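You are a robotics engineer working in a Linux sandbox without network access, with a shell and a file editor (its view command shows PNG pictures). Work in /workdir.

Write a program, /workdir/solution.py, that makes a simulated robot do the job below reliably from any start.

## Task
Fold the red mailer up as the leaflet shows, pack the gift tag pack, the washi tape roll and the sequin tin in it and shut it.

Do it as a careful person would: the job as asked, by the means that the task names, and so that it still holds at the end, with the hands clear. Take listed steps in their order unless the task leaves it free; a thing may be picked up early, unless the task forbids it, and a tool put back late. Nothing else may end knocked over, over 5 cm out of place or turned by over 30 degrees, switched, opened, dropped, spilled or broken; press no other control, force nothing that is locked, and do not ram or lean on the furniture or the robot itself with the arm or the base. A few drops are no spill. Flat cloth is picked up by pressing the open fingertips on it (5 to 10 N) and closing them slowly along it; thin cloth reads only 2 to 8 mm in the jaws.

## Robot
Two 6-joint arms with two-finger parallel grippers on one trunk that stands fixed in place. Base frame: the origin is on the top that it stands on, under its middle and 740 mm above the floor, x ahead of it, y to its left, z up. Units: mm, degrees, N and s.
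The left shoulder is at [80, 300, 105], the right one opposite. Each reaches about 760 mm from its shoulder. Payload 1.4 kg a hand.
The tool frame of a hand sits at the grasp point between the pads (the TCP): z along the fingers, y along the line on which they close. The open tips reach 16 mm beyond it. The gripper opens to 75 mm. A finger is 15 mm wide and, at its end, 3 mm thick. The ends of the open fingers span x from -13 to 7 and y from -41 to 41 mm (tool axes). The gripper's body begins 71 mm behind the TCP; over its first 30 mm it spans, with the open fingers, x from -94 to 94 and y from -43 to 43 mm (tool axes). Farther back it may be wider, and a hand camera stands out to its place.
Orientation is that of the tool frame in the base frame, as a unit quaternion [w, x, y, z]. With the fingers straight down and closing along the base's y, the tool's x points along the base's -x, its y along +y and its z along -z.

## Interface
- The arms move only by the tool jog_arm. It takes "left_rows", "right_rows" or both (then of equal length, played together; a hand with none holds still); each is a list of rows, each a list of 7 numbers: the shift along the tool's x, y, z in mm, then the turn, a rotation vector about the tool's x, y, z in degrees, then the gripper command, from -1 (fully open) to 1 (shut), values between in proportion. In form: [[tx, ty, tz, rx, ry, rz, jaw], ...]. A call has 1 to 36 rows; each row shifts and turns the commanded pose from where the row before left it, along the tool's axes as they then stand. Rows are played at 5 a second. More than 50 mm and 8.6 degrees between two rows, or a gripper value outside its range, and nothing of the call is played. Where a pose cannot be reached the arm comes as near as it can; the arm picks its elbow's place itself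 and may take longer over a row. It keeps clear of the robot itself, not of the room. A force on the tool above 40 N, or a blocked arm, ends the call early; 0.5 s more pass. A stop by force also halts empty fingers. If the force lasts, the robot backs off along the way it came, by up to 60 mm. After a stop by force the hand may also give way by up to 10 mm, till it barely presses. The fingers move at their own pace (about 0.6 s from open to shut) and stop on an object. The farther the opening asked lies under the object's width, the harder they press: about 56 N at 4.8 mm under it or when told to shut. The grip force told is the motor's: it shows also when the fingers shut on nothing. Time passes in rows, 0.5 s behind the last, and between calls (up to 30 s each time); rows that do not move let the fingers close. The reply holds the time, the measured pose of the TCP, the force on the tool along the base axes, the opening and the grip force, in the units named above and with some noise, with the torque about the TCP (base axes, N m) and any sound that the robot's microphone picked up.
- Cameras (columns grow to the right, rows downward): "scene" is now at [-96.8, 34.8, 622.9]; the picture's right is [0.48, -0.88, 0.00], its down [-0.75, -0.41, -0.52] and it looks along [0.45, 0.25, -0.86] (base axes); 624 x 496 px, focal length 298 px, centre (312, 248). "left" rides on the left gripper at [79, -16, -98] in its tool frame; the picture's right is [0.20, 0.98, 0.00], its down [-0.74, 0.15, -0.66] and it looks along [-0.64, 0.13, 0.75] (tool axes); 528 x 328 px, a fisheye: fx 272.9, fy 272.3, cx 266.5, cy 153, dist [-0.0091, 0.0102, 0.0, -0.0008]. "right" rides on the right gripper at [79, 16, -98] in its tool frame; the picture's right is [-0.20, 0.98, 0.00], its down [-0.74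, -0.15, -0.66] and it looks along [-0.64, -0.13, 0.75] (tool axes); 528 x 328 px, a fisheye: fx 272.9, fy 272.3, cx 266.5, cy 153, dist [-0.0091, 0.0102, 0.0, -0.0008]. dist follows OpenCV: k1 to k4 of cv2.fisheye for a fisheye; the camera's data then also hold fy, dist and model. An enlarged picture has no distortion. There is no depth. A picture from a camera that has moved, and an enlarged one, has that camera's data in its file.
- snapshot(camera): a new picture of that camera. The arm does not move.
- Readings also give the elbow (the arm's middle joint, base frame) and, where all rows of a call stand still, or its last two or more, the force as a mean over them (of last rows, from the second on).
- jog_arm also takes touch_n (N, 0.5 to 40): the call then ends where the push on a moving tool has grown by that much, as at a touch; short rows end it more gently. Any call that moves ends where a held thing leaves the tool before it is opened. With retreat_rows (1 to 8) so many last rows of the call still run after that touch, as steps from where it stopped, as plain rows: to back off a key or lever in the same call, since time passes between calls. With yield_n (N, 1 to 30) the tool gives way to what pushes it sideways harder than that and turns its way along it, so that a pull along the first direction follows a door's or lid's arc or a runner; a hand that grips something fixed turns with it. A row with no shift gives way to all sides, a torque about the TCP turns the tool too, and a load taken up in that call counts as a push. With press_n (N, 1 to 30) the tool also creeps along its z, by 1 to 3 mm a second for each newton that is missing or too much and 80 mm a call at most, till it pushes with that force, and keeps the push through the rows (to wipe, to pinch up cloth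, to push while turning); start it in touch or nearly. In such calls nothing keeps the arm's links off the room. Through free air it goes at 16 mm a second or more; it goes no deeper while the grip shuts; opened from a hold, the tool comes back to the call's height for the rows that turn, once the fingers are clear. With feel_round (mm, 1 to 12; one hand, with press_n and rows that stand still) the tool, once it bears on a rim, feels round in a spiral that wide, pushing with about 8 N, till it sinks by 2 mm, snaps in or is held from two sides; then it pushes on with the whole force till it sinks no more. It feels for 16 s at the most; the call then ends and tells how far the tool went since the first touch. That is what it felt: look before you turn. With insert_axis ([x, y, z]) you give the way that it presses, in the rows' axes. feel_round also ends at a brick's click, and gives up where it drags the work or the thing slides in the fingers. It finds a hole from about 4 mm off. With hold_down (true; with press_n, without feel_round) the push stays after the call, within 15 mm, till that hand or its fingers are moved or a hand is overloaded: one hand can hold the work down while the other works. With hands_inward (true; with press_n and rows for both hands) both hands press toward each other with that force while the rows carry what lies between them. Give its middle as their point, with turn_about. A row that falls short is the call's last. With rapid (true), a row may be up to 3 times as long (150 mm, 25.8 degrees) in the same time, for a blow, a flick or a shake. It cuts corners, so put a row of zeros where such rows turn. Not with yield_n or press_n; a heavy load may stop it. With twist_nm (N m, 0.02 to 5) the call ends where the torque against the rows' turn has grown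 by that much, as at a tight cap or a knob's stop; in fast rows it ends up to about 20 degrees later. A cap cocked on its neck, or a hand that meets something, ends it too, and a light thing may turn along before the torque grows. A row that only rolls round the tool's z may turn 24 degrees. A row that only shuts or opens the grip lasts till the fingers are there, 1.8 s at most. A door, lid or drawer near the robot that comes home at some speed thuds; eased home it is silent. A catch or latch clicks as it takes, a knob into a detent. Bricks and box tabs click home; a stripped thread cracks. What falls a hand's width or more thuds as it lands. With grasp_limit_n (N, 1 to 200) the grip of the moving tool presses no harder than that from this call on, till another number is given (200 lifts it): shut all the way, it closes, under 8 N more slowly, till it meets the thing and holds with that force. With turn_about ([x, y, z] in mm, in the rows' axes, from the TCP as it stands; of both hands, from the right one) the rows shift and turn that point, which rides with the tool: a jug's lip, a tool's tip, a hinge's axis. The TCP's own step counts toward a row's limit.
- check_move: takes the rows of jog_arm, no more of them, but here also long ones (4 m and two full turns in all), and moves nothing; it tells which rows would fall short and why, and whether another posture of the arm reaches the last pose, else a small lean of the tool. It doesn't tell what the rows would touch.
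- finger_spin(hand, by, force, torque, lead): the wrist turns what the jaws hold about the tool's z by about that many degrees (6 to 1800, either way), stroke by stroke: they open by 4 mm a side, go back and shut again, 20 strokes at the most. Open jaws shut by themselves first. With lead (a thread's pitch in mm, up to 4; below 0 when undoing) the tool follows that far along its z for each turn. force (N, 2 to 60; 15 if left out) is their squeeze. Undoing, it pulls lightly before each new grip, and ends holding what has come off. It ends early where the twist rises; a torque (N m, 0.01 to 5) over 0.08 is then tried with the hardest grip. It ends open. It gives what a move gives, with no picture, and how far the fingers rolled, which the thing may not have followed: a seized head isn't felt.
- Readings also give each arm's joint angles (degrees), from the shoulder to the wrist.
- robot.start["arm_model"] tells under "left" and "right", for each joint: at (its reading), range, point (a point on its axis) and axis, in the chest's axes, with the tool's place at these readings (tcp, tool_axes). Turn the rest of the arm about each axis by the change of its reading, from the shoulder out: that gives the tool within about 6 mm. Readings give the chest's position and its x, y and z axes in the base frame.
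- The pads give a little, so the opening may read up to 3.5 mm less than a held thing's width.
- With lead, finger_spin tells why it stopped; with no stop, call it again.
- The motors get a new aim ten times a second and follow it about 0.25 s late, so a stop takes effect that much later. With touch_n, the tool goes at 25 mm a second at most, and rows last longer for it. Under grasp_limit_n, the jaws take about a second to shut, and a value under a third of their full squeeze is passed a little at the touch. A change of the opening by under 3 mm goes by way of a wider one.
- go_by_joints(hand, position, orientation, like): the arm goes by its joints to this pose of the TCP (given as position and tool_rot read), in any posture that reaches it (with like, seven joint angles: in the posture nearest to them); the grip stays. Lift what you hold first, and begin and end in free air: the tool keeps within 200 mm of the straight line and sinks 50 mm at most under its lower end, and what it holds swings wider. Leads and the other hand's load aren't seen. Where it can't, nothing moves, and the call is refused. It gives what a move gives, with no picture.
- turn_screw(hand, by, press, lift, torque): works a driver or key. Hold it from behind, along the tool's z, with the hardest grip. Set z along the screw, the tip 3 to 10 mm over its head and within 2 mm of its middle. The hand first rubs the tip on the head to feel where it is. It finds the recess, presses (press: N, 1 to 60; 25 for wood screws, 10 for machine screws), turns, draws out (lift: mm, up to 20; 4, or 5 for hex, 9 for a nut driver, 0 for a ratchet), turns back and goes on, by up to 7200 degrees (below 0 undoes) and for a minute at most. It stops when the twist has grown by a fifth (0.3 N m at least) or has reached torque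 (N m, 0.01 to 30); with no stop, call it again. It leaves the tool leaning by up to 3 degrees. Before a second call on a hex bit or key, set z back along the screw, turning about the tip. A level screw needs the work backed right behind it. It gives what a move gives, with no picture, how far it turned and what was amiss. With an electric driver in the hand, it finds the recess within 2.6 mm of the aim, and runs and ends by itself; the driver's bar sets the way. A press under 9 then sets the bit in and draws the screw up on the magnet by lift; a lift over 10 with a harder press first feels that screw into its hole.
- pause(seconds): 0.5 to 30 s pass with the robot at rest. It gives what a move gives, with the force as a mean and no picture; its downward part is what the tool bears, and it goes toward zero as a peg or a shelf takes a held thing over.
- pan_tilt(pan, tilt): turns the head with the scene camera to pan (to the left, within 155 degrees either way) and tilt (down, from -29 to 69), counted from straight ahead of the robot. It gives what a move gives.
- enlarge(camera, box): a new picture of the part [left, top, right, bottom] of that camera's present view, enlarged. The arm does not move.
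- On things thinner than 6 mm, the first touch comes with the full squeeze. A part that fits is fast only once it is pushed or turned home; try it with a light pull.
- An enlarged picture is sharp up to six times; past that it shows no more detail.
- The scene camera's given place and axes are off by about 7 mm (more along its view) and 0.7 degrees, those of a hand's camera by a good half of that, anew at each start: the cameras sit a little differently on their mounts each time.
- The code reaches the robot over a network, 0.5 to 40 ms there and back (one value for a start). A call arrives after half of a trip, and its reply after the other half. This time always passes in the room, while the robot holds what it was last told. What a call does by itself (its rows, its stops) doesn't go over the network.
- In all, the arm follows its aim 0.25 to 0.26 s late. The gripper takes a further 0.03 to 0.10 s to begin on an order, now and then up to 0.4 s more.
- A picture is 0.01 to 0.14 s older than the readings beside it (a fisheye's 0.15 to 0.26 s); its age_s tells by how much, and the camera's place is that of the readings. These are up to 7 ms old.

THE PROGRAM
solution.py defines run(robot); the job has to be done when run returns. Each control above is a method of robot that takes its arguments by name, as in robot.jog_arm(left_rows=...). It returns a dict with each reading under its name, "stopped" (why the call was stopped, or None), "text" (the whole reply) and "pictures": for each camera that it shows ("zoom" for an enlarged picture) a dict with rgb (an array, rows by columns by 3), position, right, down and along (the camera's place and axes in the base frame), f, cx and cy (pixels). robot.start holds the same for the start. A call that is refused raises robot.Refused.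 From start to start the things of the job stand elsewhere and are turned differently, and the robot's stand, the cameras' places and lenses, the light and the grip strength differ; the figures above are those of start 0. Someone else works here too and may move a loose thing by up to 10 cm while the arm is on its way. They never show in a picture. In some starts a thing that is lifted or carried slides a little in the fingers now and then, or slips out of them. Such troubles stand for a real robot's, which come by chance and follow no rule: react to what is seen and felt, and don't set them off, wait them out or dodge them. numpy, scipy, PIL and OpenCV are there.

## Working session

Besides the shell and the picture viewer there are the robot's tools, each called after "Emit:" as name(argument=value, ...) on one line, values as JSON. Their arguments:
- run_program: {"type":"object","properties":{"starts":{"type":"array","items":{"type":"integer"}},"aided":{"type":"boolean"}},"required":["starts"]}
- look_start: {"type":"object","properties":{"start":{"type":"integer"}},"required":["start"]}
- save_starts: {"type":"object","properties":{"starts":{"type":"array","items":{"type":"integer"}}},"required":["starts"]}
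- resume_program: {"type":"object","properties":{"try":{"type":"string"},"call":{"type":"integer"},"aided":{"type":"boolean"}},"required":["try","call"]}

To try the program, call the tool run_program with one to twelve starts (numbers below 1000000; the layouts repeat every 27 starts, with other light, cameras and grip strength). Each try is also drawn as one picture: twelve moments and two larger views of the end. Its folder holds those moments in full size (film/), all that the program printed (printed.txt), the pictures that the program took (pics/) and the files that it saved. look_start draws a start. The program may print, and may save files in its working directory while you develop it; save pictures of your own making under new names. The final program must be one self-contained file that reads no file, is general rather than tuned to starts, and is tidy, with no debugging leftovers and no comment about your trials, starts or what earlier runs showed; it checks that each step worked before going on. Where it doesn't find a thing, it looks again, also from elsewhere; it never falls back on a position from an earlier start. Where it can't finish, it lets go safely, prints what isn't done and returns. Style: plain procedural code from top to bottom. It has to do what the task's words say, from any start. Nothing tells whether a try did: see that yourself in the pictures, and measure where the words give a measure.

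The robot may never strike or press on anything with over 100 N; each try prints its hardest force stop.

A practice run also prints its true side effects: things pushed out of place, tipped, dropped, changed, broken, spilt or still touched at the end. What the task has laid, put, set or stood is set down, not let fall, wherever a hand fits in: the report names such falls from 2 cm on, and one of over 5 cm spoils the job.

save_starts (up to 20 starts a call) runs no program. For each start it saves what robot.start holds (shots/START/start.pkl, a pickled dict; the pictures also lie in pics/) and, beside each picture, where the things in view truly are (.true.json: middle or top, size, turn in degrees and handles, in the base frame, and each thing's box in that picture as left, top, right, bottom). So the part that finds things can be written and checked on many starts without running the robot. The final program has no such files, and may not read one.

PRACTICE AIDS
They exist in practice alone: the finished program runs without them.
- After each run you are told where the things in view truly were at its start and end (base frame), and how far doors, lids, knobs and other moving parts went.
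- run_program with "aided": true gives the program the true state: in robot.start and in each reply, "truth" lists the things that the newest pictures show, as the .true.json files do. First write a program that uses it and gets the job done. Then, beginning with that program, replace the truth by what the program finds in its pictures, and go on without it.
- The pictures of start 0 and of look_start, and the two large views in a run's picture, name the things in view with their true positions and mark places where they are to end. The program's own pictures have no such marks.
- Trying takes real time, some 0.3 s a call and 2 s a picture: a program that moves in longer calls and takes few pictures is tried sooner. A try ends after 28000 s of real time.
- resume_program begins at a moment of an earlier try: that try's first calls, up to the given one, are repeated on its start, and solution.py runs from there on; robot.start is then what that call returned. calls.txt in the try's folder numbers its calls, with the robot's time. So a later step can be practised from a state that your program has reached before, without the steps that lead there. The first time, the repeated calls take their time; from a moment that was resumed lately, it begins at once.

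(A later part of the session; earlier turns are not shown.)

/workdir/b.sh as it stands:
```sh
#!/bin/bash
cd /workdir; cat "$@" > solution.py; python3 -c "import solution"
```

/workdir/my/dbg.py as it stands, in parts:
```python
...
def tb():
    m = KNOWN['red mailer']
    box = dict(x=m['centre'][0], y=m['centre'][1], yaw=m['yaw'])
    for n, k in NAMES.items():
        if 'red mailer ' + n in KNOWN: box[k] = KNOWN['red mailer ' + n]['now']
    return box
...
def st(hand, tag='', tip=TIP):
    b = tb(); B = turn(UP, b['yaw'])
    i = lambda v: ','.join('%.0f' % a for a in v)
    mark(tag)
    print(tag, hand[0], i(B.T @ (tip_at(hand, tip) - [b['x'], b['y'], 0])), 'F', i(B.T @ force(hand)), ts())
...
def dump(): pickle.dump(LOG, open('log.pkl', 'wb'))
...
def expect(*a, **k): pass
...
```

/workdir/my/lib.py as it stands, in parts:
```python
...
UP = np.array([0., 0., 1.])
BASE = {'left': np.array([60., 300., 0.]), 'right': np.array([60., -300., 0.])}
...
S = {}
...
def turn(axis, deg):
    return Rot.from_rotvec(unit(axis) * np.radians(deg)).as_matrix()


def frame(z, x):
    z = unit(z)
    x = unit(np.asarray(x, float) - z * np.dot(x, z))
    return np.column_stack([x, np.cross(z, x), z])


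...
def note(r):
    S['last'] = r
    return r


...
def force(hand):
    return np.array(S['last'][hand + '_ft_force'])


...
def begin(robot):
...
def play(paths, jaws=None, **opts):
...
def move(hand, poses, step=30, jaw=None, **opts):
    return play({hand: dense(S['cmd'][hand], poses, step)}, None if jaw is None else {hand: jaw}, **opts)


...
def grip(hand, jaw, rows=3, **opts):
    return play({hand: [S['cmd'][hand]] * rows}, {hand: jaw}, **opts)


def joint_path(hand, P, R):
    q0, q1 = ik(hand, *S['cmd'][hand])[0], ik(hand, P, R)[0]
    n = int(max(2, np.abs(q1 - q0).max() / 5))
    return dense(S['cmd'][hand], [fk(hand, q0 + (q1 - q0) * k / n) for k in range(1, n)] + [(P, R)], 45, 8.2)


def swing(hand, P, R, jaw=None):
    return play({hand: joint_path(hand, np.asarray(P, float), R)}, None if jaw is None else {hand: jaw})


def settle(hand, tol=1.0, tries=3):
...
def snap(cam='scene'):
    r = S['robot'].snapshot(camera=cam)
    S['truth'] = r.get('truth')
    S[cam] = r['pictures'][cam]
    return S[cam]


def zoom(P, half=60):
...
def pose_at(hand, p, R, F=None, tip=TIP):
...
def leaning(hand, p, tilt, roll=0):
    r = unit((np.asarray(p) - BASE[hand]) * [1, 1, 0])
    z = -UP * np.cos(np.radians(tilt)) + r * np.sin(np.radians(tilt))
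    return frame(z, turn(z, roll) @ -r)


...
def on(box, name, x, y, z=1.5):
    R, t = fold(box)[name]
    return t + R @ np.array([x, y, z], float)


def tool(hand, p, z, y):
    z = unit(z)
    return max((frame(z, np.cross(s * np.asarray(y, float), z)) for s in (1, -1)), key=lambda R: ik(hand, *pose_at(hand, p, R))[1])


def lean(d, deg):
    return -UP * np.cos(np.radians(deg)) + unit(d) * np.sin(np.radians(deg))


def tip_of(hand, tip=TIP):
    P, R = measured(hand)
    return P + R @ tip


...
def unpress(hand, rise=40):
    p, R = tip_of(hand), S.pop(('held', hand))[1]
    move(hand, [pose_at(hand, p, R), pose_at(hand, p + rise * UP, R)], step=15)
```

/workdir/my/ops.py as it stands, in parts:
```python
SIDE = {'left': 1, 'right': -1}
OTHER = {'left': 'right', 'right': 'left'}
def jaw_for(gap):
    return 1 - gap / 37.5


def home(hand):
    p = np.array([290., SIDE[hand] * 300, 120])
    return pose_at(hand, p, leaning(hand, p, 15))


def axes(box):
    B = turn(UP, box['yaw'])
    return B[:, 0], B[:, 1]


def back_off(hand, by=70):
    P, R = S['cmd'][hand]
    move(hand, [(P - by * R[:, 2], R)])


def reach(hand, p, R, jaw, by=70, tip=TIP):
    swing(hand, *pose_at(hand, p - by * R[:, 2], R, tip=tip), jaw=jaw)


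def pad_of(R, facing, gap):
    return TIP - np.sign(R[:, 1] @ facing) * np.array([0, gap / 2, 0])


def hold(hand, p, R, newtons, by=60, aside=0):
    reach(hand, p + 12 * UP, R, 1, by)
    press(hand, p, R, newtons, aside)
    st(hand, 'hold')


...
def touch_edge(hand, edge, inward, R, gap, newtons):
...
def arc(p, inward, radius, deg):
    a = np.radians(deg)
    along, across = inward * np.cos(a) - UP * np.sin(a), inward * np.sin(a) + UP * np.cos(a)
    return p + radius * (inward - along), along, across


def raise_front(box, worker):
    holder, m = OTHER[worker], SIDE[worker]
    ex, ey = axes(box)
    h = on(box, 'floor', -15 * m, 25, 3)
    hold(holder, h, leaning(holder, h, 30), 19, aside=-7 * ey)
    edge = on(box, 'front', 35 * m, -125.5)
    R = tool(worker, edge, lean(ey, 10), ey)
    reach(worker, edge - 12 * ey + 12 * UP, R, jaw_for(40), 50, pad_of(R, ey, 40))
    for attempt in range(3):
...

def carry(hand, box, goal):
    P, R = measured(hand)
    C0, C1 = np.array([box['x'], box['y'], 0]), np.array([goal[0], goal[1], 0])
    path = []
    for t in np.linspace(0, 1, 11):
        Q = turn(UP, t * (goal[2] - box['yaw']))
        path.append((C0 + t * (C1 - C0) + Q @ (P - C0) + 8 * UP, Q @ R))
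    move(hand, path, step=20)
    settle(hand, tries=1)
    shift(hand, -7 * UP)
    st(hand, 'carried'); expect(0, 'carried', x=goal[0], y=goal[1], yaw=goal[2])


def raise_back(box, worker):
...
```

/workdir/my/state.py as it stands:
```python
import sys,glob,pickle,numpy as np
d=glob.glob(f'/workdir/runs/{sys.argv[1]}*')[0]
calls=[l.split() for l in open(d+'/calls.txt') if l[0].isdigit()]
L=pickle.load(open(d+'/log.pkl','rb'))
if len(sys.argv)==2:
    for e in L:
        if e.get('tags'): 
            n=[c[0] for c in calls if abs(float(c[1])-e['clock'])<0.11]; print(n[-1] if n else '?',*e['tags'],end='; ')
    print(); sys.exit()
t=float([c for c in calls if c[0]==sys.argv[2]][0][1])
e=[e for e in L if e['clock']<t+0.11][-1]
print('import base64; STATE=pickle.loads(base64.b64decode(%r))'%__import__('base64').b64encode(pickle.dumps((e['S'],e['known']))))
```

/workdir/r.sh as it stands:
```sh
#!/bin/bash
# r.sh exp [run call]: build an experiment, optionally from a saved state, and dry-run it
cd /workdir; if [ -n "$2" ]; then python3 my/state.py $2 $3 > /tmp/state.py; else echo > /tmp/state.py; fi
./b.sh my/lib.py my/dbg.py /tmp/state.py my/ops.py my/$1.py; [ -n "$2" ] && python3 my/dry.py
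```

```bash
cd /workdir; python3 - <<'E'
s=open('my/ops.py').read()
a=s.index('def raise_front'); b=s.index('def carry')
s=s[:a]+'''def lift_edge(hand, edge, inward, radius, deg):
    R = tool(hand, edge, lean(inward, 8), inward)
    reach(hand, edge - 12 * inward + 12 * UP, R, jaw_for(40), 50, pad_of(R, inward, 40))
    p, at, pad = touch_edge(hand, edge, inward, R, 40, 5)
    path = []
    for a in np.linspace(0, deg, 8)[1:]:
        q, along, across = arc(p, inward, radius, a)
        path.append(at(q + 8 * UP, 4.5 * along + 2 * across))
    move(hand, path, step=radius / 12)
    st(hand, 'lifted', pad)
    q = tip_of(hand, pad)
    move(hand, [at(q - 15 * inward), at(p - 30 * inward + (q[2] + 15) * UP)], step=20)
    st(hand, 'set', pad)


def raise_front(box, worker):
    holder, m = OTHER[worker], SIDE[worker]
    ex, ey = axes(box)
    inward = -m * ex
    h = on(box, 'floor', -10 * m, 10, 3)
    hold(holder, h, leaning(holder, h, 35), 16)
    lift_edge(worker, on(box, ('front ear', m), 150.5 * m, -92), inward, 55, 50)
    expect(0, 'ear', **{'fe_p' if m > 0 else 'fe_m': 20})
    R0, R1 = frame(lean(inward, 62), -ey), frame(lean(inward, 12), inward)
    pad = pad_of(R0, UP, 50)
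    swerve = Rot.from_matrix(R0.T @ R1).as_rotvec()
    at = lambda p, t, F=None: pose_at(worker, p, R0 @ Rot.from_rotvec(t * swerve).as_matrix(), F, pad)
    spot = lambda x, r, a: on({**box, 'front': a}, 'front', x * m, -61.5 - r, 0)
    swing(worker, *at(spot(170, 48, 0) + 35 * UP, 0), jaw=jaw_for(50))
    move(worker, [at(spot(170, 48, 0) + 14 * UP, 0)])
    settle(worker, tries=1)
    move(worker, [at(spot(165, 48, 0) + 3 * UP, 0, -2 * UP)], step=6)
    st(worker, 'down', pad); expect(0, 'down')
    move(worker, [at(spot(x, 48, 0) + 3 * UP, 0, n * inward - 2 * UP) for x, n in [(110, 2), (75, 4)]], step=10)
    st(worker, 'under', pad); expect(0, 'under', front=4, **{'fe_p' if m > 0 else 'fe_m': 28})
    for a, x, r, t in [(20, 75, 46, 0.05), (45, 72, 42, 0.35), (70, 66, 36, 0.75), (88, 60, 30, 1)]:
        move(worker, [at(spot(x, r, a), t, 4 * arc(h, ey, 1, a)[2] + inward)], step=8)
        st(worker, 'rise', pad); expect(0, 'rise', front=a)
    move(worker, [pose_at(worker, tip_of(worker, pad), R1)] * 3, jaw=1)
    st(worker, 'gripped'); expect(0, 'gripped', front=88)
    unpress(holder, 70)
    swing(holder, *home(holder))


'''+s[b:]
open('my/ops.py','w').write(s)
E
cat > my/e13.py <<'E'
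def run(robot):
    begin(robot); snap(); b=tb()
    W='right' if b['yaw']<=90 else 'left'
    raise_front(b,W)
    carry(W,tb(),(270,115*SIDE[W],90+90*SIDE[W]))
    grip(W,jaw_for(75)); back_off(W,60); snap(); st(W,'opt3'); expect(0,'',front=40)
    raise_back(tb(),OTHER[W])
    swing(OTHER[W],*home(OTHER[W])); unpress(W,15); back_off(W,80); snap(); st(W,'end')
    dump()
E
./r.sh e13 026 20 | head -16
```

```text
ear | l q=[-11   1 113  62  -7 -23] sl=26 |  | r q=[ 62   5 130  10   0   0] sl=45 |  | self l.cam-r.body 113
UNREACH left 27 28 (array([  19.2,   -2.8,  144.4,   51.7,  -61.2, -165. ]), np.float64(-46.98201290617328))
UNREACH left 0 1 (array([  19.2,    1.2,  146.8,   45.3,  -61.2, -165. ]), np.float64(-46.98201290617328))
!! line 526 loaded left q=[  18.    3.  149.   39.  -60. -168.] slack -50
UNREACH left 2 3 (array([  17.7,    2.6,  148.7,   39.3,  -61.5, -168.1]), np.float64(-50.05240002632809))
down | l q=[  18    3  149   39  -61 -168] sl=-50 |  | r q=[ 62   5 130  10   0   0] sl=45 |  | self l.body-upper 77
UNREACH left 1 10 (array([  12.1,   -0.8,  151.6,   29.3,  -62. , -179.8]), np.float64(-61.784767398244895))
under | l q=[ -9  -4 159  -9 -56 141] sl=-23 | fing-1/front -1, fing-1/front ear+1 -1, rack/front ear+1 9, rack/outer+1 11, rack/top+1 11, body/front ear+1 12 | r q=[ 62   5 130  10   0   0] sl=45 |  | self l.body-r.body 66
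UNREACH left 1 2 (array([ -9.1,  -7.7, 155.7,   2.7, -55. , 148.7]), np.float64(-30.724640763030976))
rise | l q=[ -9  -8 156   3 -55 149] sl=-31 | fing-1/front -1, fing-1/front ear+1 -1 | r q=[ 62   5 130  10   0   0] sl=45 |  | self l.body-r.body 64
UNREACH left 3 5 (array([-11.6,  -7.6, 145.4,  28.4, -47.6, 179.6]), np.float64(-61.64424905530683))
rise | l q=[ -13   -8  143   33  -45 -175] sl=-57 | fing-1/front -1, fing-1/front ear+1 -1 | r q=[ 62   5 130  10   0   0] sl=45 |  | self l.fing-r.body 59
UNREACH left 0 6 (array([ -13.8,   -7.4,  141.5,   36.1,  -41.8, -168.5]), np.float64(-50.499354340196675))
rise | l q=[ -23   -8  136   46  -24 -147] sl=-29 | fing-1/front -1, fing-1/front ear+1 -1 | r q=[ 62   5 130  10   0   0] sl=45 |  | self l.body-r.body 34
UNREACH left 0 4 (array([ -25. ,   -8.5,  135.1,   46. ,  -19.9, -143.4]), np.float64(-25.36092747989744))
rise | l q=[ -32   -9  135   46   -9 -135] sl=-17 | fing-1/front -1, fing-1/front ear+1 -1 | r q=[ 62   5 130  10   0   0] sl=45 |  | self l.cam-r.body 9
```

```bash
cd /workdir; python3 - <<'E'
s=open('my/ops.py').read()
s=s.replace("h = on(box, 'floor', -10 * m, 10, 3)","h = on(box, 'floor', -25 * m, 15, 3)")
s=s.replace("R0, R1 = frame(lean(inward, 62), -ey), frame(lean(inward, 12), inward)","R0, R1 = frame(lean(inward, 62), ey), frame(lean(inward, 42), -inward)")
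s=s.replace("[(20, 75, 46, 0.05), (45, 72, 42, 0.35), (70, 66, 36, 0.75), (88, 60, 30, 1)]","[(20, 75, 46, 0.1), (45, 75, 44, 0.4), (70, 75, 42, 0.75), (90, 75, 42, 1)]")
a=s.index("    move(worker, [pose_at(worker, tip_of(worker, pad), R1)] * 3, jaw=1)"); b=s.index('def carry')
s=s[:a]+'''    move(worker, [at(spot(75, 45, 60), 0.9), at(spot(100, 85, 45), 0.9), at(spot(140, 90, 45) + 50 * UP, 1)], step=15)
    st(worker, 'free', pad); expect(0, 'free', front=40)
    unpress(holder, 70)
    play({h: joint_path(h, *home(h)) for h in BASE})


def take_wall(box, hand, x):
    ex, ey = axes(box)
    p = on(box, 'floor', x, -84, 24)
    R = tool(hand, p, lean(ey, 3), ey)
    reach(hand, p, R, -1, 60)
    move(hand, [pose_at(hand, p, R)], step=15)
    settle(hand, tries=1)
    st(hand, 'astride'); expect(0, 'astride')
    move(hand, [pose_at(hand, p + 22 * ey, R)] * 2, jaw=0)
    grip(hand, 1, 2)
    st(hand, 'gripped'); expect(0, 'gripped', front=88)


'''+s[b:]
open('my/ops.py','w').write(s)
E
cat > my/e13.py <<'E'
def run(robot):
    begin(robot); snap(); b=tb()
    W='right' if b['yaw']<=90 else 'left'
    raise_front(b,W); snap()
    take_wall(tb(),W,0); snap()
    carry(W,tb(),(270,115*SIDE[W],90+90*SIDE[W]))
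    grip(W,jaw_for(75)); back_off(W,60); snap(); st(W,'opt3'); expect(0,'',front=40)
    raise_back(tb(),OTHER[W])
    swing(OTHER[W],*home(OTHER[W])); unpress(W,15); back_off(W,80); snap(); st(W,'end')
    dump()
E
./r.sh e13 026 20 | head -16
```

```text
ear | l q=[-11   1 113  62  -7 -23] sl=26 |  | r q=[ 61   2 134  10   0   0] sl=41 |  | self l.cam-upper 116
down | l q=[ 16  18 129  40 -62   8] sl=26 |  | r q=[ 61   2 134  10   0   0] sl=41 |  | self l.cam-upper 85
under | l q=[ -3  13 138   4 -59 -29] sl=29 | fing+1/front -1, fing+1/front ear+1 -1, rack/front ear+1 9, body/front ear+1 12 | r q=[ 61   2 134  10   0   0] sl=41 |  | self l.fing-r.body 104
rise | l q=[ -4   9 136  11 -57 -20] sl=31 | fing+1/front -1, fing+1/front ear+1 -1 | r q=[ 61   2 134  10   0   0] sl=41 |  | self l.fing-r.body 92
rise | l q=[-10   0 134  24 -51   5] sl=37 | fing+1/front -1, fing+1/front ear+1 -1 | r q=[ 61   2 134  10   0   0] sl=41 |  | self l.fing-r.body 73
rise | l q=[-19 -11 137  28 -40  28] sl=38 | fing+1/front -1, fing+1/front ear+1 -1 | r q=[ 61   2 134  10   0   0] sl=41 |  | self l.body-r.body 54
rise | l q=[-27 -20 143  28 -31  42] sl=32 | fing+1/front -0, fing+1/front ear+1 0 | r q=[ 61   2 134  10   0   0] sl=41 |  | self l.body-r.body 23
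free | l q=[ -4 -13 119  59 -40  68] sl=29 |  | r q=[ 61   2 134  10   0   0] sl=41 |  | self l.fing-r.body 130
astride | l q=[-46  31  85  66  -3  33] sl=22 | fing+1/front 11 | r q=[  0 -15 114  65   0   0] sl=23 |  | self r.cam-upper 74
gripped | l q=[-48  28  89  64  -3  30] sl=24 | fing+1/front -1, fing-1/front -1 | r q=[  0 -15 114  65   0   0] sl=23 |  | self r.cam-upper 74
carried | l q=[-24   4 120  55  -3 -24] sl=33 | fing+1/front -1, fing-1/front -1 | r q=[  0 -15 114  65   0   0] sl=23 |  | self r.cam-upper 74
 | l q=[-24   1 110  68  -3 -24] sl=20 |  | r q=[  0 -15 114  65   0   0] sl=23 |  | self r.cam-upper 74
hold | l q=[-10   2 143  25 -44 -15] sl=32 | rack/front 5, body/front 2 | r q=[  0 -15 114  65   0   0] sl=23 |  | self r.cam-upper 74
under | l q=[-10   2 143  25 -44 -15] sl=32 | rack/front 5, body/front 2 | r q=[ -3  21 124  40  60  -6] sl=28 | fing-1/tuck 5 | self l.cam-upper 77
up | l q=[-10   2 143  25 -44 -15] sl=32 | rack/front 5, body/front 2 | r q=[ 19  -1 129 -18  70  71] sl=18 | fing+1/tuck 12, fing-1/tuck 0 | self l.cam-upper 77
set | l q=[-10   2 143  25 -44 -15] sl=32 | rack/front 5, body/front 2 | r q=[-14  24 112  71  62 -30] sl=17 |  | self l.cam-upper 77
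```

Emit:
resume_program(try="026_start0", call=20, aided=true)

```text
start 0: the program ran to its end; ended at 53 s after 19 calls; force stops 1, the hardest at 40 N; side effects: parcel is still touched; picture: runs/031_start0/film.png
truly, at the start (base frame, mm): red mailer middle [210.0, 154.0, 2.0], turned 111.0 degrees; gift tag pack middle [198.0, 640.0, 14.0], turned 37.0 degrees; red mailer inside top [206.0, 153.0, 3.0], turned 111.0 degrees; washi tape roll middle [248.0, 565.0, 14.0], turned 34.0 degrees; sequin tin middle [299.0, 491.0, 14.0], turned 34.0 degrees; red mailer right front ear middle [252.0, 302.0, 2.0], turned to -0.0 degrees (shut 90.0, open 0.0); red mailer front wall middle [297.0, 188.0, 2.0], turned to 0.0 degrees (shut 90.0, open 0.0); red mailer left front ear middle [340.0, 73.0, 2.0], turned to -0.0 degrees (shut 90.0, open 0.0); red mailer right outer wall middle [163.0, 276.0, 2.0], turned to 0.0 degrees (shut 90.0, open 0.0); red mailer right wall top middle [150.0, 310.0, 2.0], turned to 0.0 degrees (shut 90.0, open 0.0); red mailer right inner wall middle [137.0, 343.0, 2.0], turned to 0.0 degrees (shut 90.0, open 0.0); red mailer left inner wall middle [282.0, -35.0, 2.0], turned to 0.0 degrees (shut 90.0, open 0.0); red mailer left outer wall middle [257.0, 32.0, 2.0], turned to 0.0 degrees (shut 90.0, open 0.0); small kit board middle [248.0, 565.0, 3.0], turned 34.0 degrees; red mailer left wall top middle [269.0, -2.0, 2.0], turned to 0.0 degrees (shut 90.0, open 0.0); red mailer right back ear middle [79.0, 235.0, 2.0], turned to 0.0 degrees (shut 90.0, open 0.0)
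truly, at the end (base frame, mm): red mailer middle [241.0, 38.0, 2.0], turned 102.0 degrees; gift tag pack middle [198.0, 640.0, 14.0], turned 37.0 degrees; red mailer inside top [237.0, 37.0, 3.0], turned 102.0 degrees; washi tape roll middle [248.0, 565.0, 14.0], turned 34.0 degrees; sequin tin middle [299.0, 491.0, 14.0], turned 34.0 degrees; red mailer right front ear middle [306.0, 176.0, 11.0], turned to 21.1 degrees (shut 90.0, open 0.0); red mailer back wall middle [148.0, 18.0, 2.0], turned to 0.0 degrees (shut 90.0, open 0.0); red mailer left outer wall middle [268.0, -90.0, 2.0], turned to -0.0 degrees (shut 90.0, open 0.0); red mailer front wall middle [332.0, 58.0, 2.0], turned to 0.0 degrees (shut 90.0, open 0.0); red mailer right wall top middle [205.0, 201.0, 2.0], turned to 0.0 degrees (shut 90.0, open 0.0); red mailer right outer wall middle [213.0, 166.0, 2.0], turned to 0.0 degrees (shut 90.0, open 0.0); red mailer left back ear middle [176.0, -101.0, 2.0], turned to 0.0 degrees (shut 90.0, open 0.0); red mailer right inner wall middle [198.0, 236.0, 2.0], turned to 0.0 degrees (shut 90.0, open 0.0); red mailer left wall top middle [276.0, -125.0, 2.0], turned to 0.1 degrees (shut 90.0, open 0.0); red mailer left front ear middle [357.0, -62.0, 2.0], turned to 0.0 degrees (shut 90.0, open 0.0); red mailer right back ear middle [124.0, 138.0, 2.0], turned to 0.1 degrees (shut 90.0, open 0.0)
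truly, parts that move: red mailer right front ear turns from 90 (shut) to 0 (open) degrees: -0 at the start, -0 to 50.5 on the way, 21.1 at the end; red mailer front wall turns from 90 (shut) to 0 (open) degrees: 0 at the start, 0 to 0.1 on the way, 0 at the end; red mailer left front ear turns from 90 (shut) to 0 (open) degrees: -0 at the start, -0 to -0 on the way, 0 at the end; red mailer right outer wall turns from 90 (shut) to 0 (open) degrees: 0 at the start, 0 to 0 on the way, 0 at the end; red mailer right wall top turns from 90 (shut) to 0 (open) degrees: 0 at the start, 0 to 0 on the way, 0 at the end; red mailer right inner wall turns from 90 (shut) to 0 (open) degrees: 0 at the start, 0 to 0 on the way, 0 at the end; red mailer left inner wall turns from 90 (shut) to 0 (open) degrees: 0 at the start, 0 to 0 on the way, 0 at the end; red mailer left outer wall turns from 90 (shut) to 0 (open) degrees: 0 at the start, 0 to 0 on the way, -0 at the end
hold r -31,17,2 F -0,1,19 (240,38,102) 
push l 150,-90,1 F 5,0,2 (240,38,102) 
lifted l 131,-91,45 F 5,1,-0 (240,37,102) fe+50
set l 179,-90,58 F -1,-0,-0 (240,37,102) fe+21
down l 169,-113,1 F 1,1,2 (240,37,102) fe+21
STOP stopped in row 3 (left hand): the force on the tool passed its limit at 40 N (the readings are from after the stop); the commanded pose is now the measured one []
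 l 150,-113,24 F 0,1,1 (241,38,102) fe+21
 r -22,11,11 F 1,-0,0 (241,38,102) fe+21
```

```bash
cd /workdir; python3 my/state.py 031; cat > my/e14.py <<'E'
def run(robot):
    begin(robot); S['strict']=0; b=tb(); ex,ey=axes(b); w='left'; m=1; inward=-ex
    R0=frame(lean(inward, 62), ey); pad = pad_of(R0, UP, 50)
    at = lambda p, F=None: pose_at(w, p, R0, F, pad)
    spot = lambda x, r, a: on({**b, 'front': a}, 'front', x * m, -61.5 - r, 0)
    snap('left'); zoom(spot(160,48,0),40)
    for x in (160,155,150,145,140,135):
        r=move(w,[at(spot(x,48,0)+3*UP,1*inward-2*UP)],step=10); st(w,str(x),pad); print('   ',r['left_wrist_torque'],r['left_joint angles'])
        if r['stopped']: print(r['text'][:600]); break
    snap('left'); zoom(spot(160,48,0),40)
E
```

```text
26 hold; 31 push; 32 lifted; 33 set; 37 down; 
```

```bash
cd /workdir; ./r.sh e14 031 37 >/dev/null
```

```text
Traceback (most recent call last):
  File "/workdir/my/dry.py", line 57, in <module>
    M.run(rob); print('calls',rob.calls,'rows',rob.rows)
    ~~~~~^^^^^
  File "/workdir/solution.py", line 543, in run
    r=move(w,[at(spot(x,48,0)+3*UP,1*inward-2*UP)],step=10); st(w,str(x),pad); print('   ',r['left_wrist_torque'],r['left_joint angles'])
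                                                                                                                  ~^^^^^^^^^^^^^^^^^^^^^
KeyError: 'left_joint angles'
```

Emit:
resume_program(try="031_start0", call=37, aided=true)

```text
start 0: the program ran to its end; ended at 57 s after 11 calls; force stops 0; side effects: parcel is still touched; picture: runs/032_start0/film.png
truly, at the start (base frame, mm): red mailer middle [210.0, 154.0, 2.0], turned 111.0 degrees; gift tag pack middle [198.0, 640.0, 14.0], turned 37.0 degrees; red mailer inside top [206.0, 153.0, 3.0], turned 111.0 degrees; washi tape roll middle [248.0, 565.0, 14.0], turned 34.0 degrees; sequin tin middle [299.0, 491.0, 14.0], turned 34.0 degrees; red mailer right front ear middle [252.0, 302.0, 2.0], turned to -0.0 degrees (shut 90.0, open 0.0); red mailer front wall middle [297.0, 188.0, 2.0], turned to 0.0 degrees (shut 90.0, open 0.0); red mailer left front ear middle [340.0, 73.0, 2.0], turned to -0.0 degrees (shut 90.0, open 0.0); red mailer right outer wall middle [163.0, 276.0, 2.0], turned to 0.0 degrees (shut 90.0, open 0.0); red mailer right wall top middle [150.0, 310.0, 2.0], turned to 0.0 degrees (shut 90.0, open 0.0); red mailer right inner wall middle [137.0, 343.0, 2.0], turned to 0.0 degrees (shut 90.0, open 0.0); red mailer left inner wall middle [282.0, -35.0, 2.0], turned to 0.0 degrees (shut 90.0, open 0.0); red mailer left outer wall middle [257.0, 32.0, 2.0], turned to 0.0 degrees (shut 90.0, open 0.0); small kit board middle [248.0, 565.0, 3.0], turned 34.0 degrees; red mailer left wall top middle [269.0, -2.0, 2.0], turned to 0.0 degrees (shut 90.0, open 0.0); red mailer right back ear middle [79.0, 235.0, 2.0], turned to 0.0 degrees (shut 90.0, open 0.0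)
truly, at the end (base frame, mm): red mailer middle [240.0, 37.0, 2.0], turned 102.0 degrees; gift tag pack middle [198.0, 640.0, 14.0], turned 37.0 degrees; red mailer inside top [236.0, 37.0, 3.0], turned 102.0 degrees; washi tape roll middle [248.0, 565.0, 14.0], turned 34.0 degrees; sequin tin middle [299.0, 491.0, 14.0], turned 34.0 degrees; red mailer right front ear middle [305.0, 175.0, 11.0], turned to 21.1 degrees (shut 90.0, open 0.0); red mailer back wall middle [148.0, 18.0, 2.0], turned to 0.0 degrees (shut 90.0, open 0.0); red mailer left outer wall middle [268.0, -91.0, 2.0], turned to 0.0 degrees (shut 90.0, open 0.0); red mailer front wall middle [332.0, 57.0, 2.0], turned to 0.0 degrees (shut 90.0, open 0.0); red mailer left back ear middle [175.0, -102.0, 2.0], turned to 0.0 degrees (shut 90.0, open 0.0); red mailer right outer wall middle [213.0, 166.0, 2.0], turned to 0.0 degrees (shut 90.0, open 0.0); red mailer right wall top middle [205.0, 201.0, 2.0], turned to 0.0 degrees (shut 90.0, open 0.0); red mailer right inner wall middle [198.0, 235.0, 2.0], turned to 0.0 degrees (shut 90.0, open 0.0); red mailer left wall top middle [275.0, -126.0, 2.0], turned to 0.1 degrees (shut 90.0, open 0.0); red mailer left front ear middle [356.0, -63.0, 2.0], turned to 0.0 degrees (shut 90.0, open 0.0); red mailer left inner wall middle [283.0, -160.0, 2.0], turned to 0.0 degrees (shut 90.0, open 0.0)
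truly, parts that move: red mailer right front ear turns from 90 (shut) to 0 (open) degrees: -0 at the start, -0 to 50.5 on the way, 21.1 at the end; red mailer front wall turns from 90 (shut) to 0 (open) degrees: 0 at the start, 0 to 0.1 on the way, 0 at the end; red mailer left front ear turns from 90 (shut) to 0 (open) degrees: -0 at the start, -0 to -0 on the way, 0 at the end; red mailer right outer wall turns from 90 (shut) to 0 (open) degrees: 0 at the start, 0 to 0 on the way, 0 at the end; red mailer right wall top turns from 90 (shut) to 0 (open) degrees: 0 at the start, 0 to 0 on the way, 0 at the end; red mailer right inner wall turns from 90 (shut) to 0 (open) degrees: 0 at the start, 0 to 0 on the way, 0 at the end; red mailer left inner wall turns from 90 (shut) to 0 (open) degrees: 0 at the start, 0 to 0 on the way, 0 at the end; red mailer left outer wall turns from 90 (shut) to 0 (open) degrees: 0 at the start, 0 to 0 on the way, 0 at the end
160 l 165,-113,1 F 4,-0,4 (240,37,102) fe+21
    [0.07, 0.03, -0.06] [-16.0, 18.0, 0.0, 129.3, 38.8, 28.1, -7.3]
155 l 161,-114,1 F 6,-2,3 (240,37,102) fe+21
    [0.17, 0.03, -0.03] [-15.3, 17.7, 0.0, 129.9, 36.8, 27.9, -4.9]
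150 l 154,-114,1 F 5,-2,4 (240,37,102) fe+21
    [0.15, 0.02, -0.07] [-13.9, 17.2, 0.0, 130.7, 34.2, 27.7, -2.4]
145 l 150,-114,1 F 4,-1,1 (240,37,102) fe+21
    [0.06, 0.02, 0.04] [-12.9, 16.8, 0.0, 131.3, 32.3, 27.6, -0.5]
140 l 145,-114,1 F 4,-4,2 (240,37,102) fe+21
    [0.07, 0.03, -0.01] [-11.9, 16.4, 0.0, 131.8, 30.1, 27.6, 1.8]
135 l 139,-114,1 F 4,-2,1 (240,37,102) fe+21
    [0.05, 0.02, -0.04] [-10.7, 15.9, 0.0, 132.6, 27.5, 27.5, 4.2]
```

```bash
cd /workdir; python3 - <<'E'
s=open('my/ops.py').read()
s=s.replace("""    move(worker, [at(spot(x, 48, 0) + 3 * UP, 0, n * inward - 2 * UP) for x, n in [(110, 2), (75, 4)]], step=10)""","""    level = tip_of(worker, pad)[2] + 2
    move(worker, [at(spot(x, 48, 0) + level * UP, 0, n * inward) for x, n in [(160, 0), (110, 1), (75, 3)]], step=6)""")
open('my/ops.py','w').write(s)
E
./r.sh e13 026 20 | grep '!!'
```

```text
(no output)
```

Emit:
resume_program(try="026_start0", call=20, aided=true)

```text
start 0: the program ran to its end; ended at 168 s after 67 calls; force stops 0; side effects: none; picture: runs/033_start0/film.png
truly, at the start (base frame, mm): red mailer middle [210.0, 154.0, 2.0], turned 111.0 degrees; gift tag pack middle [198.0, 640.0, 14.0], turned 37.0 degrees; red mailer inside top [206.0, 153.0, 3.0], turned 111.0 degrees; washi tape roll middle [248.0, 565.0, 14.0], turned 34.0 degrees; sequin tin middle [299.0, 491.0, 14.0], turned 34.0 degrees; red mailer right front ear middle [252.0, 302.0, 2.0], turned to -0.0 degrees (shut 90.0, open 0.0); red mailer front wall middle [297.0, 188.0, 2.0], turned to 0.0 degrees (shut 90.0, open 0.0); red mailer left front ear middle [340.0, 73.0, 2.0], turned to -0.0 degrees (shut 90.0, open 0.0); red mailer right outer wall middle [163.0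, 276.0, 2.0], turned to 0.0 degrees (shut 90.0, open 0.0); red mailer right wall top middle [150.0, 310.0, 2.0], turned to 0.0 degrees (shut 90.0, open 0.0); red mailer right inner wall middle [137.0, 343.0, 2.0], turned to 0.0 degrees (shut 90.0, open 0.0); red mailer left inner wall middle [282.0, -35.0, 2.0], turned to 0.0 degrees (shut 90.0, open 0.0); red mailer left outer wall middle [257.0, 32.0, 2.0], turned to 0.0 degrees (shut 90.0, open 0.0); small kit board middle [248.0, 565.0, 3.0], turned 34.0 degrees; red mailer left wall top middle [269.0, -2.0, 2.0], turned to 0.0 degrees (shut 90.0, open 0.0); red mailer right back ear middle [79.0, 235.0, 2.0], turned to 0.0 degrees (shut 90.0, open 0.0)
truly, at the end (base frame, mm): red mailer middle [271.0, 95.0, 2.0], turned -178.0 degrees; gift tag pack middle [198.0, 640.0, 14.0], turned 37.0 degrees; red mailer inside top [271.0, 91.0, 3.0], turned -178.0 degrees; washi tape roll middle [248.0, 565.0, 14.0], turned 34.0 degrees; sequin tin middle [299.0, 491.0, 14.0], turned 34.0 degrees; red mailer front wall middle [268.0, 183.0, 19.0], turned to 33.6 degrees (shut 90.0, open 0.0); red mailer right front ear middle [146.0, 175.0, 23.0], turned to 11.5 degrees (shut 90.0, open 0.0); red mailer tuck flap middle [279.0, -172.0, 37.0], turned to 32.6 degrees (shut 90.0, open 0.0); red mailer right outer wall middle [140.0, 91.0, 2.0], turned to 0.4 degrees (shut 90.0, open 0.0); red mailer left front ear middle [390.0, 186.0, 19.0], turned to -0.0 degrees (shut 90.0, open 0.0); red mailer right wall top middle [104.0, 89.0, 2.0], turned to -0.0 degrees (shut 90.0, open 0.0); red mailer left outer wall middle [402.0, 99.0, 2.0], turned to 0.1 degrees (shut 90.0, open 0.0); red mailer back wall middle [274.0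, 1.0, 2.0], turned to -0.0 degrees (shut 90.0, open 0.0); red mailer right inner wall middle [69.0, 88.0, 2.0], turned to 0.0 degrees (shut 90.0, open 0.0); red mailer right back ear middle [151.0, -2.0, 2.0], turned to 0.2 degrees (shut 90.0, open 0.0); red mailer left wall top middle [437.0, 100.0, 2.0], turned to -0.1 degrees (shut 90.0, open 0.0)
truly, parts that move: red mailer right front ear turns from 90 (shut) to 0 (open) degrees: -0 at the start, -0 to 27.4 on the way, 11.5 at the end; red mailer front wall turns from 90 (shut) to 0 (open) degrees: 0 at the start, 0 to 90.1 on the way, 33.6 at the end; red mailer left front ear turns from 90 (shut) to 0 (open) degrees: -0 at the start, -0 to -0 on the way, -0 at the end; red mailer right outer wall turns from 90 (shut) to 0 (open) degrees: 0 at the start, 0 to 0.5 on the way, 0.4 at the end; red mailer right wall top turns from 90 (shut) to 0 (open) degrees: 0 at the start, 0 to 0 on the way, -0 at the end; red mailer right inner wall turns from 90 (shut) to 0 (open) degrees: 0 at the start, 0 to 0 on the way, 0 at the end; red mailer left inner wall turns from 90 (shut) to 0 (open) degrees: 0 at the start, 0 to 0 on the way, -0 at the end; red mailer left outer wall turns from 90 (shut) to 0 (open) degrees: 0 at the start, 0 to 0.8 on the way, 0.1 at the end
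hold r -29,16,3 F -0,1,19 (240,38,102) 
push l 150,-90,1 F 6,2,3 (240,38,102) 
lifted l 113,-96,46 F 1,-0,-0 (240,38,102) fe+10
set l 177,-89,59 F -1,-2,0 (240,38,102) fe+10
down l 168,-112,1 F 3,0,2 (240,38,102) fe+10
under l 87,-111,2 F 7,-2,0 (244,35,100) F8 fe+24
rise l 86,-109,9 F 2,-2,-5 (244,35,100) F15 fe+27
rise l 89,-97,24 F 5,-5,-3 (243,35,100) F38 fe+27
rise l 89,-76,36 F 5,-4,-1 (243,35,100) F70 fe+17
rise l 89,-62,38 F 3,-8,-0 (243,35,100) F90 fe+12
free l 148,-116,107 F -1,1,-1 (243,35,100) F44 fe+12
astride l -1,-83,24 F 0,-0,1 (243,35,100) F44 fe+12
gripped l 1,-64,23 F 0,-1,2 (237,33,99) F84 fe+12
carried l 1,-65,26 F -2,1,2 (269,113,-180 t3 z5) F81 B3 fe+12
opt3 l 7,-88,80 F 0,0,-0 (270,98,180) F44 fe+12
hold l 25,-29,2 F -0,1,11 (271,89,-180) F33 fe+12
push r -41,300,1 F 0,7,4 (271,89,-180) F32 fe+12
lifted r -45,225,158 F 2,1,-2 (271,90,-180) F32 fe+12
set r -38,329,66 F -3,-1,1 (271,90,-180) F32 fe+12
under r -41,303,9 F 0,20,11 (271,94,-179) F32 fe+12
up r -39,138,206 F -1,2,1 (272,97,-178) F33 fe+12
set r -31,319,74 F -0,-1,1 (272,97,-178) F33 L8 T32 fe+12
upright r -42,47,62 F 1,0,1 (272,97,-178) F33 L8 T32 fe+12
over r -41,25,53 F 2,1,-0 (272,96,-178) F33 L8 T32 fe+12
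over r -38,21,36 F 2,2,1 (272,96,-178) F33 L8 T32 fe+12
over r -39,20,24 F 3,2,1 (271,96,-178) F33 L8 T32 fe+12
30s r -38,18,24 F 1,1,0 (271,95,-178) F32 L8 T32 fe+12
free r -35,198,93 F 0,-1,-1 (271,95,-178) F32 L8 T33 fe+12
end l 28,-84,66 F 1,0,-1 (271,95,-178) F34 L8 T33 fe+12
```

```bash
cd /workdir; cat > my/e14.py <<'E'
def run(robot):
    begin(robot); S['strict']=0; b=tb(); ex,ey=axes(b); w='left'; global st
    st0=st; st=lambda *a:None
    edge=on(b,'front',25,-125.5); R=tool(w,edge,lean(ey,10),ey)
    reach(w, edge - 12 * ey + 12 * UP, R, jaw_for(40), 50, pad_of(R, ey, 40))
    for tilt,N,step,c in [(10,10,3,0),(10,10,12,0),(10,6,3,0),(0,10,3,0),(0,10,12,0),(0,6,3,0),(-10,10,3,0),(-10,10,12,0),(-10,6,3,0),(3,10,3,1),(3,10,3,-1),(3,10,12,1),(3,10,12,-1),(20,10,3,0)]:
        b=tb(); ex,ey=axes(b); edge=on(b,'front',25,-125.5)
        R=turn(UP,12*c+1e-6)@turn(ey,10*abs(c)+1e-6)@tool(w,edge,lean(ey,tilt),ey)
        p, at, pad = touch_edge(w, edge, ey, R, 40, N); f0=force(w)
        move(w,[at(p+24*UP+2*ey,N*ey+3*UP)],step=step); a=[tb()['front']]; f1=force(w); z=tip_of(w,pad)[2]-p[2]
        for t in (1,3): note(robot.pause(seconds=t)); snap(); a.append(tb()['front'])
        q=tip_of(w,pad); move(w, [at(q - 15 * ey+5*UP),at(edge-15*ey+25*UP)], step=15)
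        print(tilt,N,step,c,'ang',*a,'z %.0f N %.0f %.0f V %.0f'%(z,-f0@ey,-f1@ey,f1[2]),'rest',tb()['front'])
E
./r.sh e14 028 26 >/dev/null
```

```text
(no output)
```

Emit:
resume_program(try="028_start0", call=26, aided=true)

```text
start 0: the program ran to its end; ended at 236 s after 139 calls; force stops 0; side effects: parcel is still touched; parcel front is still touched; picture: runs/034_start0/film.png
truly, at the start (base frame, mm): red mailer middle [210.0, 154.0, 2.0], turned 111.0 degrees; gift tag pack middle [198.0, 640.0, 14.0], turned 37.0 degrees; red mailer inside top [206.0, 153.0, 3.0], turned 111.0 degrees; washi tape roll middle [248.0, 565.0, 14.0], turned 34.0 degrees; sequin tin middle [299.0, 491.0, 14.0], turned 34.0 degrees; red mailer right front ear middle [252.0, 302.0, 2.0], turned to -0.0 degrees (shut 90.0, open 0.0); red mailer front wall middle [297.0, 188.0, 2.0], turned to 0.0 degrees (shut 90.0, open 0.0); red mailer left front ear middle [340.0, 73.0, 2.0], turned to -0.0 degrees (shut 90.0, open 0.0); red mailer right outer wall middle [163.0, 276.0, 2.0], turned to 0.0 degrees (shut 90.0, open 0.0); red mailer right wall top middle [150.0, 310.0, 2.0], turned to 0.0 degrees (shut 90.0, open 0.0); red mailer right inner wall middle [137.0, 343.0, 2.0], turned to 0.0 degrees (shut 90.0, open 0.0); red mailer left inner wall middle [282.0, -35.0, 2.0], turned to 0.0 degrees (shut 90.0, open 0.0); red mailer left outer wall middle [257.0, 32.0, 2.0], turned to 0.0 degrees (shut 90.0, open 0.0); small kit board middle [248.0, 565.0, 3.0], turned 34.0 degrees; red mailer left wall top middle [269.0, -2.0, 2.0], turned to 0.0 degrees (shut 90.0, open 0.0); red mailer right back ear middle [79.0, 235.0, 2.0], turned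 to 0.0 degrees (shut 90.0, open 0.0)
truly, at the end (base frame, mm): red mailer middle [242.0, 38.0, 2.0], turned 103.0 degrees; gift tag pack middle [198.0, 640.0, 14.0], turned 37.0 degrees; red mailer inside top [238.0, 37.0, 3.0], turned 103.0 degrees; washi tape roll middle [248.0, 565.0, 14.0], turned 34.0 degrees; sequin tin middle [299.0, 491.0, 14.0], turned 34.0 degrees; red mailer front wall middle [333.0, 59.0, 2.0], turned to -0.0 degrees (shut 90.0, open 0.0); red mailer back wall middle [150.0, 17.0, 2.0], turned to 0.0 degrees (shut 90.0, open 0.0); red mailer right front ear middle [305.0, 178.0, 2.0], turned to 0.1 degrees (shut 90.0, open 0.0); red mailer left outer wall middle [271.0, -90.0, 2.0], turned to 0.0 degrees (shut 90.0, open 0.0); red mailer left back ear middle [178.0, -102.0, 2.0], turned to 0.0 degrees (shut 90.0, open 0.0); red mailer left wall top middle [279.0, -125.0, 2.0], turned to 0.0 degrees (shut 90.0, open 0.0); red mailer left front ear middle [359.0, -61.0, 2.0], turned to 0.0 degrees (shut 90.0, open 0.0); red mailer right outer wall middle [213.0, 166.0, 2.0], turned to 0.0 degrees (shut 90.0, open 0.0); red mailer right back ear middle [125.0, 137.0, 2.0], turned to 0.1 degrees (shut 90.0, open 0.0); red mailer lid middle [60.0, -3.0, 2.0], turned to -0.0 degrees (shut 90.0, open 0.0); red mailer right wall top middle [205.0, 201.0, 2.0], turned to -0.0 degrees (shut 90.0, open 0.0)
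truly, parts that move: red mailer right front ear turns from 90 (shut) to 0 (open) degrees: -0 at the start, -0 to 0.1 on the way, 0.1 at the end; red mailer front wall turns from 90 (shut) to 0 (open) degrees: 0 at the start, 0 to 12.2 on the way, -0 at the end; red mailer left front ear turns from 90 (shut) to 0 (open) degrees: -0 at the start, -0 to -0 on the way, 0 at the end; red mailer right outer wall turns from 90 (shut) to 0 (open) degrees: 0 at the start, 0 to 0.1 on the way, 0 at the end; red mailer right wall top turns from 90 (shut) to 0 (open) degrees: 0 at the start, 0 to 0 on the way, -0 at the end; red mailer right inner wall turns from 90 (shut) to 0 (open) degrees: 0 at the start, 0 to 0 on the way, -0 at the end; red mailer left inner wall turns from 90 (shut) to 0 (open) degrees: 0 at the start, 0 to 0 on the way, -0 at the end; red mailer left outer wall turns from 90 (shut) to 0 (open) degrees: 0 at the start, 0 to 0 on the way, 0 at the end
10 10 3 0 ang 11.8 11.9 12.2 z 14 N 11 8 V -3 rest 0.0
10 10 12 0 ang 9.8 10.2 10.5 z 12 N 11 11 V -2 rest 0.0
10 6 3 0 ang 0.1 0.1 0.1 z 18 N 7 3 V -1 rest 0.1
0 10 3 0 ang 0.0 0.0 0.0 z 10 N 6 5 V -6 rest 0.0
0 10 12 0 ang 0.0 0.0 0.0 z 13 N 10 2 V -1 rest 0.0
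0 6 3 0 ang 0.0 0.0 0.0 z 14 N 5 1 V -1 rest 0.0
STOP None [('left hand out of reach, approached as far as the arm can', 'row 9 (row 9: the arm would meet the other arm; short by 3.0 mm and 0.0 degrees)')]
STOP None [('left hand out of reach, approached as far as the arm can', 'row 1 (row 1: the arm would meet the other arm; short by 6.0 mm and 5.0 degrees)')]
-10 10 3 0 ang 0.0 0.0 0.0 z -3 N 5 3 V -2 rest 0.0
-10 10 12 0 ang 0.0 0.0 0.0 z 7 N 4 4 V -4 rest 0.0
-10 6 3 0 ang 0.0 0.0 0.0 z 11 N 5 -1 V -1 rest 0.0
3 10 3 1 ang 0.0 0.0 0.0 z 17 N 11 2 V 0 rest 0.0
3 10 3 -1 ang 0.0 0.0 0.0 z 7 N 10 1 V -4 rest 0.0
3 10 12 1 ang 0.5 0.5 0.5 z 16 N 10 -0 V -1 rest 0.5
3 10 12 -1 ang 0.0 0.0 0.0 z 9 N 12 3 V -5 rest 0.0
UNREACH left 12 13 (array([-37.3,  39.5,  72.1,  93.7, -21.5,  40.9]), np.float64(-5.709891238442481))
STOP None [('left hand out of reach, approached as far as the arm can', 'row 2 (row 2: joint 4 at its end (1 is at the shoulder); short by 4.0 mm and 0.0 degrees)')]
STOP None [('left hand out of reach, approached as far as the arm can', 'row 2 (row 2: joint 4 at its end (1 is at the shoulder); short by 9.0 mm and 1.0 degrees)')]
20 10 3 0 ang -0.0 -0.0 -0.0 z 0 N 11 10 V 3 rest -0.0
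```

```bash
cd /workdir; python3 my/state.py 033; cat > my/e14.py <<'E'
def run(robot):
    begin(robot); S['strict']=0; b=tb(); ex,ey=axes(b); w='right'; global st
    st0=st; st=lambda *a:None
    edge=on(b,'tuck',-30,304); R=tool(w,edge,lean(-ey,10),ey)
    reach(w, edge + 12 * ey + 12 * UP, R, jaw_for(40), 50, pad_of(R, -ey, 40))
    for tilt,N,gap in [(t,n,40) for t in (10,20,30,45) for n in (2,4,7)]+[(t,n,0) for t in (20,35) for n in (4,7)]:
        b=tb(); ex,ey=axes(b); edge=on(b,'tuck',-30,304)
        R=tool(w,edge,lean(-ey,tilt),ey)
        p, at, pad = touch_edge(w, edge, -ey, R, gap, N); f0=force(w)
        move(w,[at(p+36*UP-3*ey,-N*ey+1*UP)],step=7); snap(); a=on(tb(),'tuck',0,304)[2]; f1=force(w); z=tip_of(w,pad)[2]-p[2]
        q=tip_of(w,pad); move(w, [at(q + 15 * ey+5*UP),at(edge+15*ey+35*UP)], step=15)
        print(tilt,N,gap,'h %.0f z %.0f N %.0f %.0f V %.0f %.0f'%(a,z,f0@ey,f1@ey,f0[2],f1[2]),'rest %.0f'%on(tb(),'tuck',0,304)[2])
E
```

```text
26 hold; 31 push; 32 lifted; 33 set; 37 down; 38 under; 39 rise; 40 rise; 41 rise; 42 rise; 43 free; 49 astride; 52 gripped; 55 carried; 58 opt3; 63 hold; 68 push; 69 lifted; 70 set; 74 under; 75 up; 77 set; 78 upright; 79 over; 80 over; 81 over; 82 30s; 83 free; 87 end; 
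```

```bash
cd /workdir; ./r.sh e14 033 63 | grep -v UNREACH
```

```text
10 2 40 h 2 z 36 N 0 0 V 0 0 rest 2
10 4 40 h 2 z 36 N 0 0 V 0 0 rest 2
10 7 40 h 2 z 36 N 0 0 V 0 0 rest 2
20 2 40 h 2 z 36 N 0 0 V 0 0 rest 2
20 4 40 h 2 z 36 N 0 0 V 0 0 rest 2
20 7 40 h 2 z 36 N 0 0 V 0 0 rest 2
30 2 40 h 2 z 36 N 0 0 V 0 0 rest 2
30 4 40 h 2 z 36 N 0 0 V 0 0 rest 2
30 7 40 h 2 z 36 N 0 0 V 0 0 rest 2
45 2 40 h 2 z 36 N 0 0 V 0 0 rest 2
45 4 40 h 2 z 36 N 0 0 V 0 0 rest 2
45 7 40 h 2 z 36 N 0 0 V 0 0 rest 2
20 4 0 h 2 z 36 N 0 0 V 0 0 rest 2
20 7 0 h 2 z 36 N 0 0 V 0 0 rest 2
35 4 0 h 2 z 36 N 0 0 V 0 0 rest 2
35 7 0 h 2 z 36 N 0 0 V 0 0 rest 2
calls 81 rows 269
```

Emit:
resume_program(try="033_start0", call=63, aided=true)

```text
start 0: the program ran to its end; ended at 214 s after 112 calls; force stops 1, the hardest at 40 N; side effects: parcel is still touched; parcel front is still touched; picture: runs/035_start0/film.png
truly, at the start (base frame, mm): red mailer middle [210.0, 154.0, 2.0], turned 111.0 degrees; gift tag pack middle [198.0, 640.0, 14.0], turned 37.0 degrees; red mailer inside top [206.0, 153.0, 3.0], turned 111.0 degrees; washi tape roll middle [248.0, 565.0, 14.0], turned 34.0 degrees; sequin tin middle [299.0, 491.0, 14.0], turned 34.0 degrees; red mailer right front ear middle [252.0, 302.0, 2.0], turned to -0.0 degrees (shut 90.0, open 0.0); red mailer front wall middle [297.0, 188.0, 2.0], turned to 0.0 degrees (shut 90.0, open 0.0); red mailer left front ear middle [340.0, 73.0, 2.0], turned to -0.0 degrees (shut 90.0, open 0.0); red mailer right outer wall middle [163.0, 276.0, 2.0], turned to 0.0 degrees (shut 90.0, open 0.0); red mailer right wall top middle [150.0, 310.0, 2.0], turned to 0.0 degrees (shut 90.0, open 0.0); red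 mailer right inner wall middle [137.0, 343.0, 2.0], turned to 0.0 degrees (shut 90.0, open 0.0); red mailer left inner wall middle [282.0, -35.0, 2.0], turned to 0.0 degrees (shut 90.0, open 0.0); red mailer left outer wall middle [257.0, 32.0, 2.0], turned to 0.0 degrees (shut 90.0, open 0.0); small kit board middle [248.0, 565.0, 3.0], turned 34.0 degrees; red mailer left wall top middle [269.0, -2.0, 2.0], turned to 0.0 degrees (shut 90.0, open 0.0); red mailer right back ear middle [79.0, 235.0, 2.0], turned to 0.0 degrees (shut 90.0, open 0.0)
truly, at the end (base frame, mm): red mailer middle [273.0, 91.0, 2.0], turned -178.0 degrees; gift tag pack middle [198.0, 640.0, 14.0], turned 37.0 degrees; red mailer inside top [273.0, 87.0, 3.0], turned -178.0 degrees; washi tape roll middle [248.0, 565.0, 14.0], turned 34.0 degrees; sequin tin middle [299.0, 491.0, 14.0], turned 34.0 degrees; red mailer front wall middle [270.0, 180.0, 19.0], turned to 32.7 degrees (shut 90.0, open 0.0); red mailer tuck flap middle [281.0, -184.0, 2.0], turned to -0.1 degrees (shut 90.0, open 0.0); red mailer right front ear middle [148.0, 172.0, 23.0], turned to 11.5 degrees (shut 90.0, open 0.0); red mailer right outer wall middle [142.0, 87.0, 2.0], turned to 0.0 degrees (shut 90.0, open 0.0); red mailer back wall middle [276.0, -3.0, 2.0], turned to -0.0 degrees (shut 90.0, open 0.0); red mailer lid middle [279.0, -95.0, 2.0], turned to 0.0 degrees (shut 90.0, open 0.0); red mailer right wall top middle [106.0, 86.0, 2.0], turned to -0.0 degrees (shut 90.0, open 0.0); red mailer left front ear middle [392.0, 183.0, 18.0], turned to -0.0 degrees (shut 90.0, open 0.0); red mailer right back ear middle [153.0, -5.0, 2.0], turned to 0.1 degrees (shut 90.0, open 0.0); red mailer left outer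 wall middle [403.0, 96.0, 2.0], turned to 0.0 degrees (shut 90.0, open 0.0); red mailer left lid wing middle [390.0, -92.0, 2.0], turned to 0.8 degrees (shut 90.0, open 0.0)
truly, parts that move: red mailer right front ear turns from 90 (shut) to 0 (open) degrees: -0 at the start, -0 to 27.4 on the way, 11.5 at the end; red mailer front wall turns from 90 (shut) to 0 (open) degrees: 0 at the start, 0 to 90.1 on the way, 32.7 at the end; red mailer left front ear turns from 90 (shut) to 0 (open) degrees: -0 at the start, -0 to -0 on the way, -0 at the end; red mailer right outer wall turns from 90 (shut) to 0 (open) degrees: 0 at the start, 0 to 0.2 on the way, 0 at the end; red mailer right wall top turns from 90 (shut) to 0 (open) degrees: 0 at the start, 0 to 0 on the way, -0 at the end; red mailer right inner wall turns from 90 (shut) to 0 (open) degrees: 0 at the start, 0 to 0 on the way, 0 at the end; red mailer left inner wall turns from 90 (shut) to 0 (open) degrees: 0 at the start, 0 to 0 on the way, -0 at the end; red mailer left outer wall turns from 90 (shut) to 0 (open) degrees: 0 at the start, 0 to 0.8 on the way, 0 at the end
10 2 40 h 2 z 29 N 7 0 V 5 -2 rest 2
10 4 40 h 2 z 30 N 6 0 V 6 -0 rest 2
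10 7 40 h 30 z 30 N 6 6 V 1 -0 rest 2
20 2 40 h 2 z 31 N 8 -1 V 7 -0 rest 2
20 4 40 h 32 z 30 N 3 4 V 4 -2 rest 3
20 7 40 h 3 z 34 N 7 1 V 3 -1 rest 3
30 2 40 h 3 z 32 N 6 -1 V 5 -2 rest 3
30 4 40 h 2 z 31 N 3 0 V 4 -1 rest 2
STOP stopped in row 5 (right hand): the force on the tool passed its limit at 40 N (the readings are from after the stop); the commanded pose is now the measured one []
30 7 40 h 2 z 41 N -1 1 V 1 -1 rest 2
45 2 40 h 2 z 33 N 6 1 V 5 -1 rest 2
45 4 40 h 2 z 35 N 4 1 V 4 -2 rest 2
45 7 40 h 2 z 40 N 7 1 V 5 -1 rest 2
20 4 0 h 2 z 36 N 4 1 V 1 -1 rest 2
20 7 0 h 2 z 34 N 6 1 V 2 0 rest 2
35 4 0 h 1 z 35 N 6 0 V 4 -1 rest 1
35 7 0 h 1 z 39 N 8 -0 V 6 -0 rest 1
```

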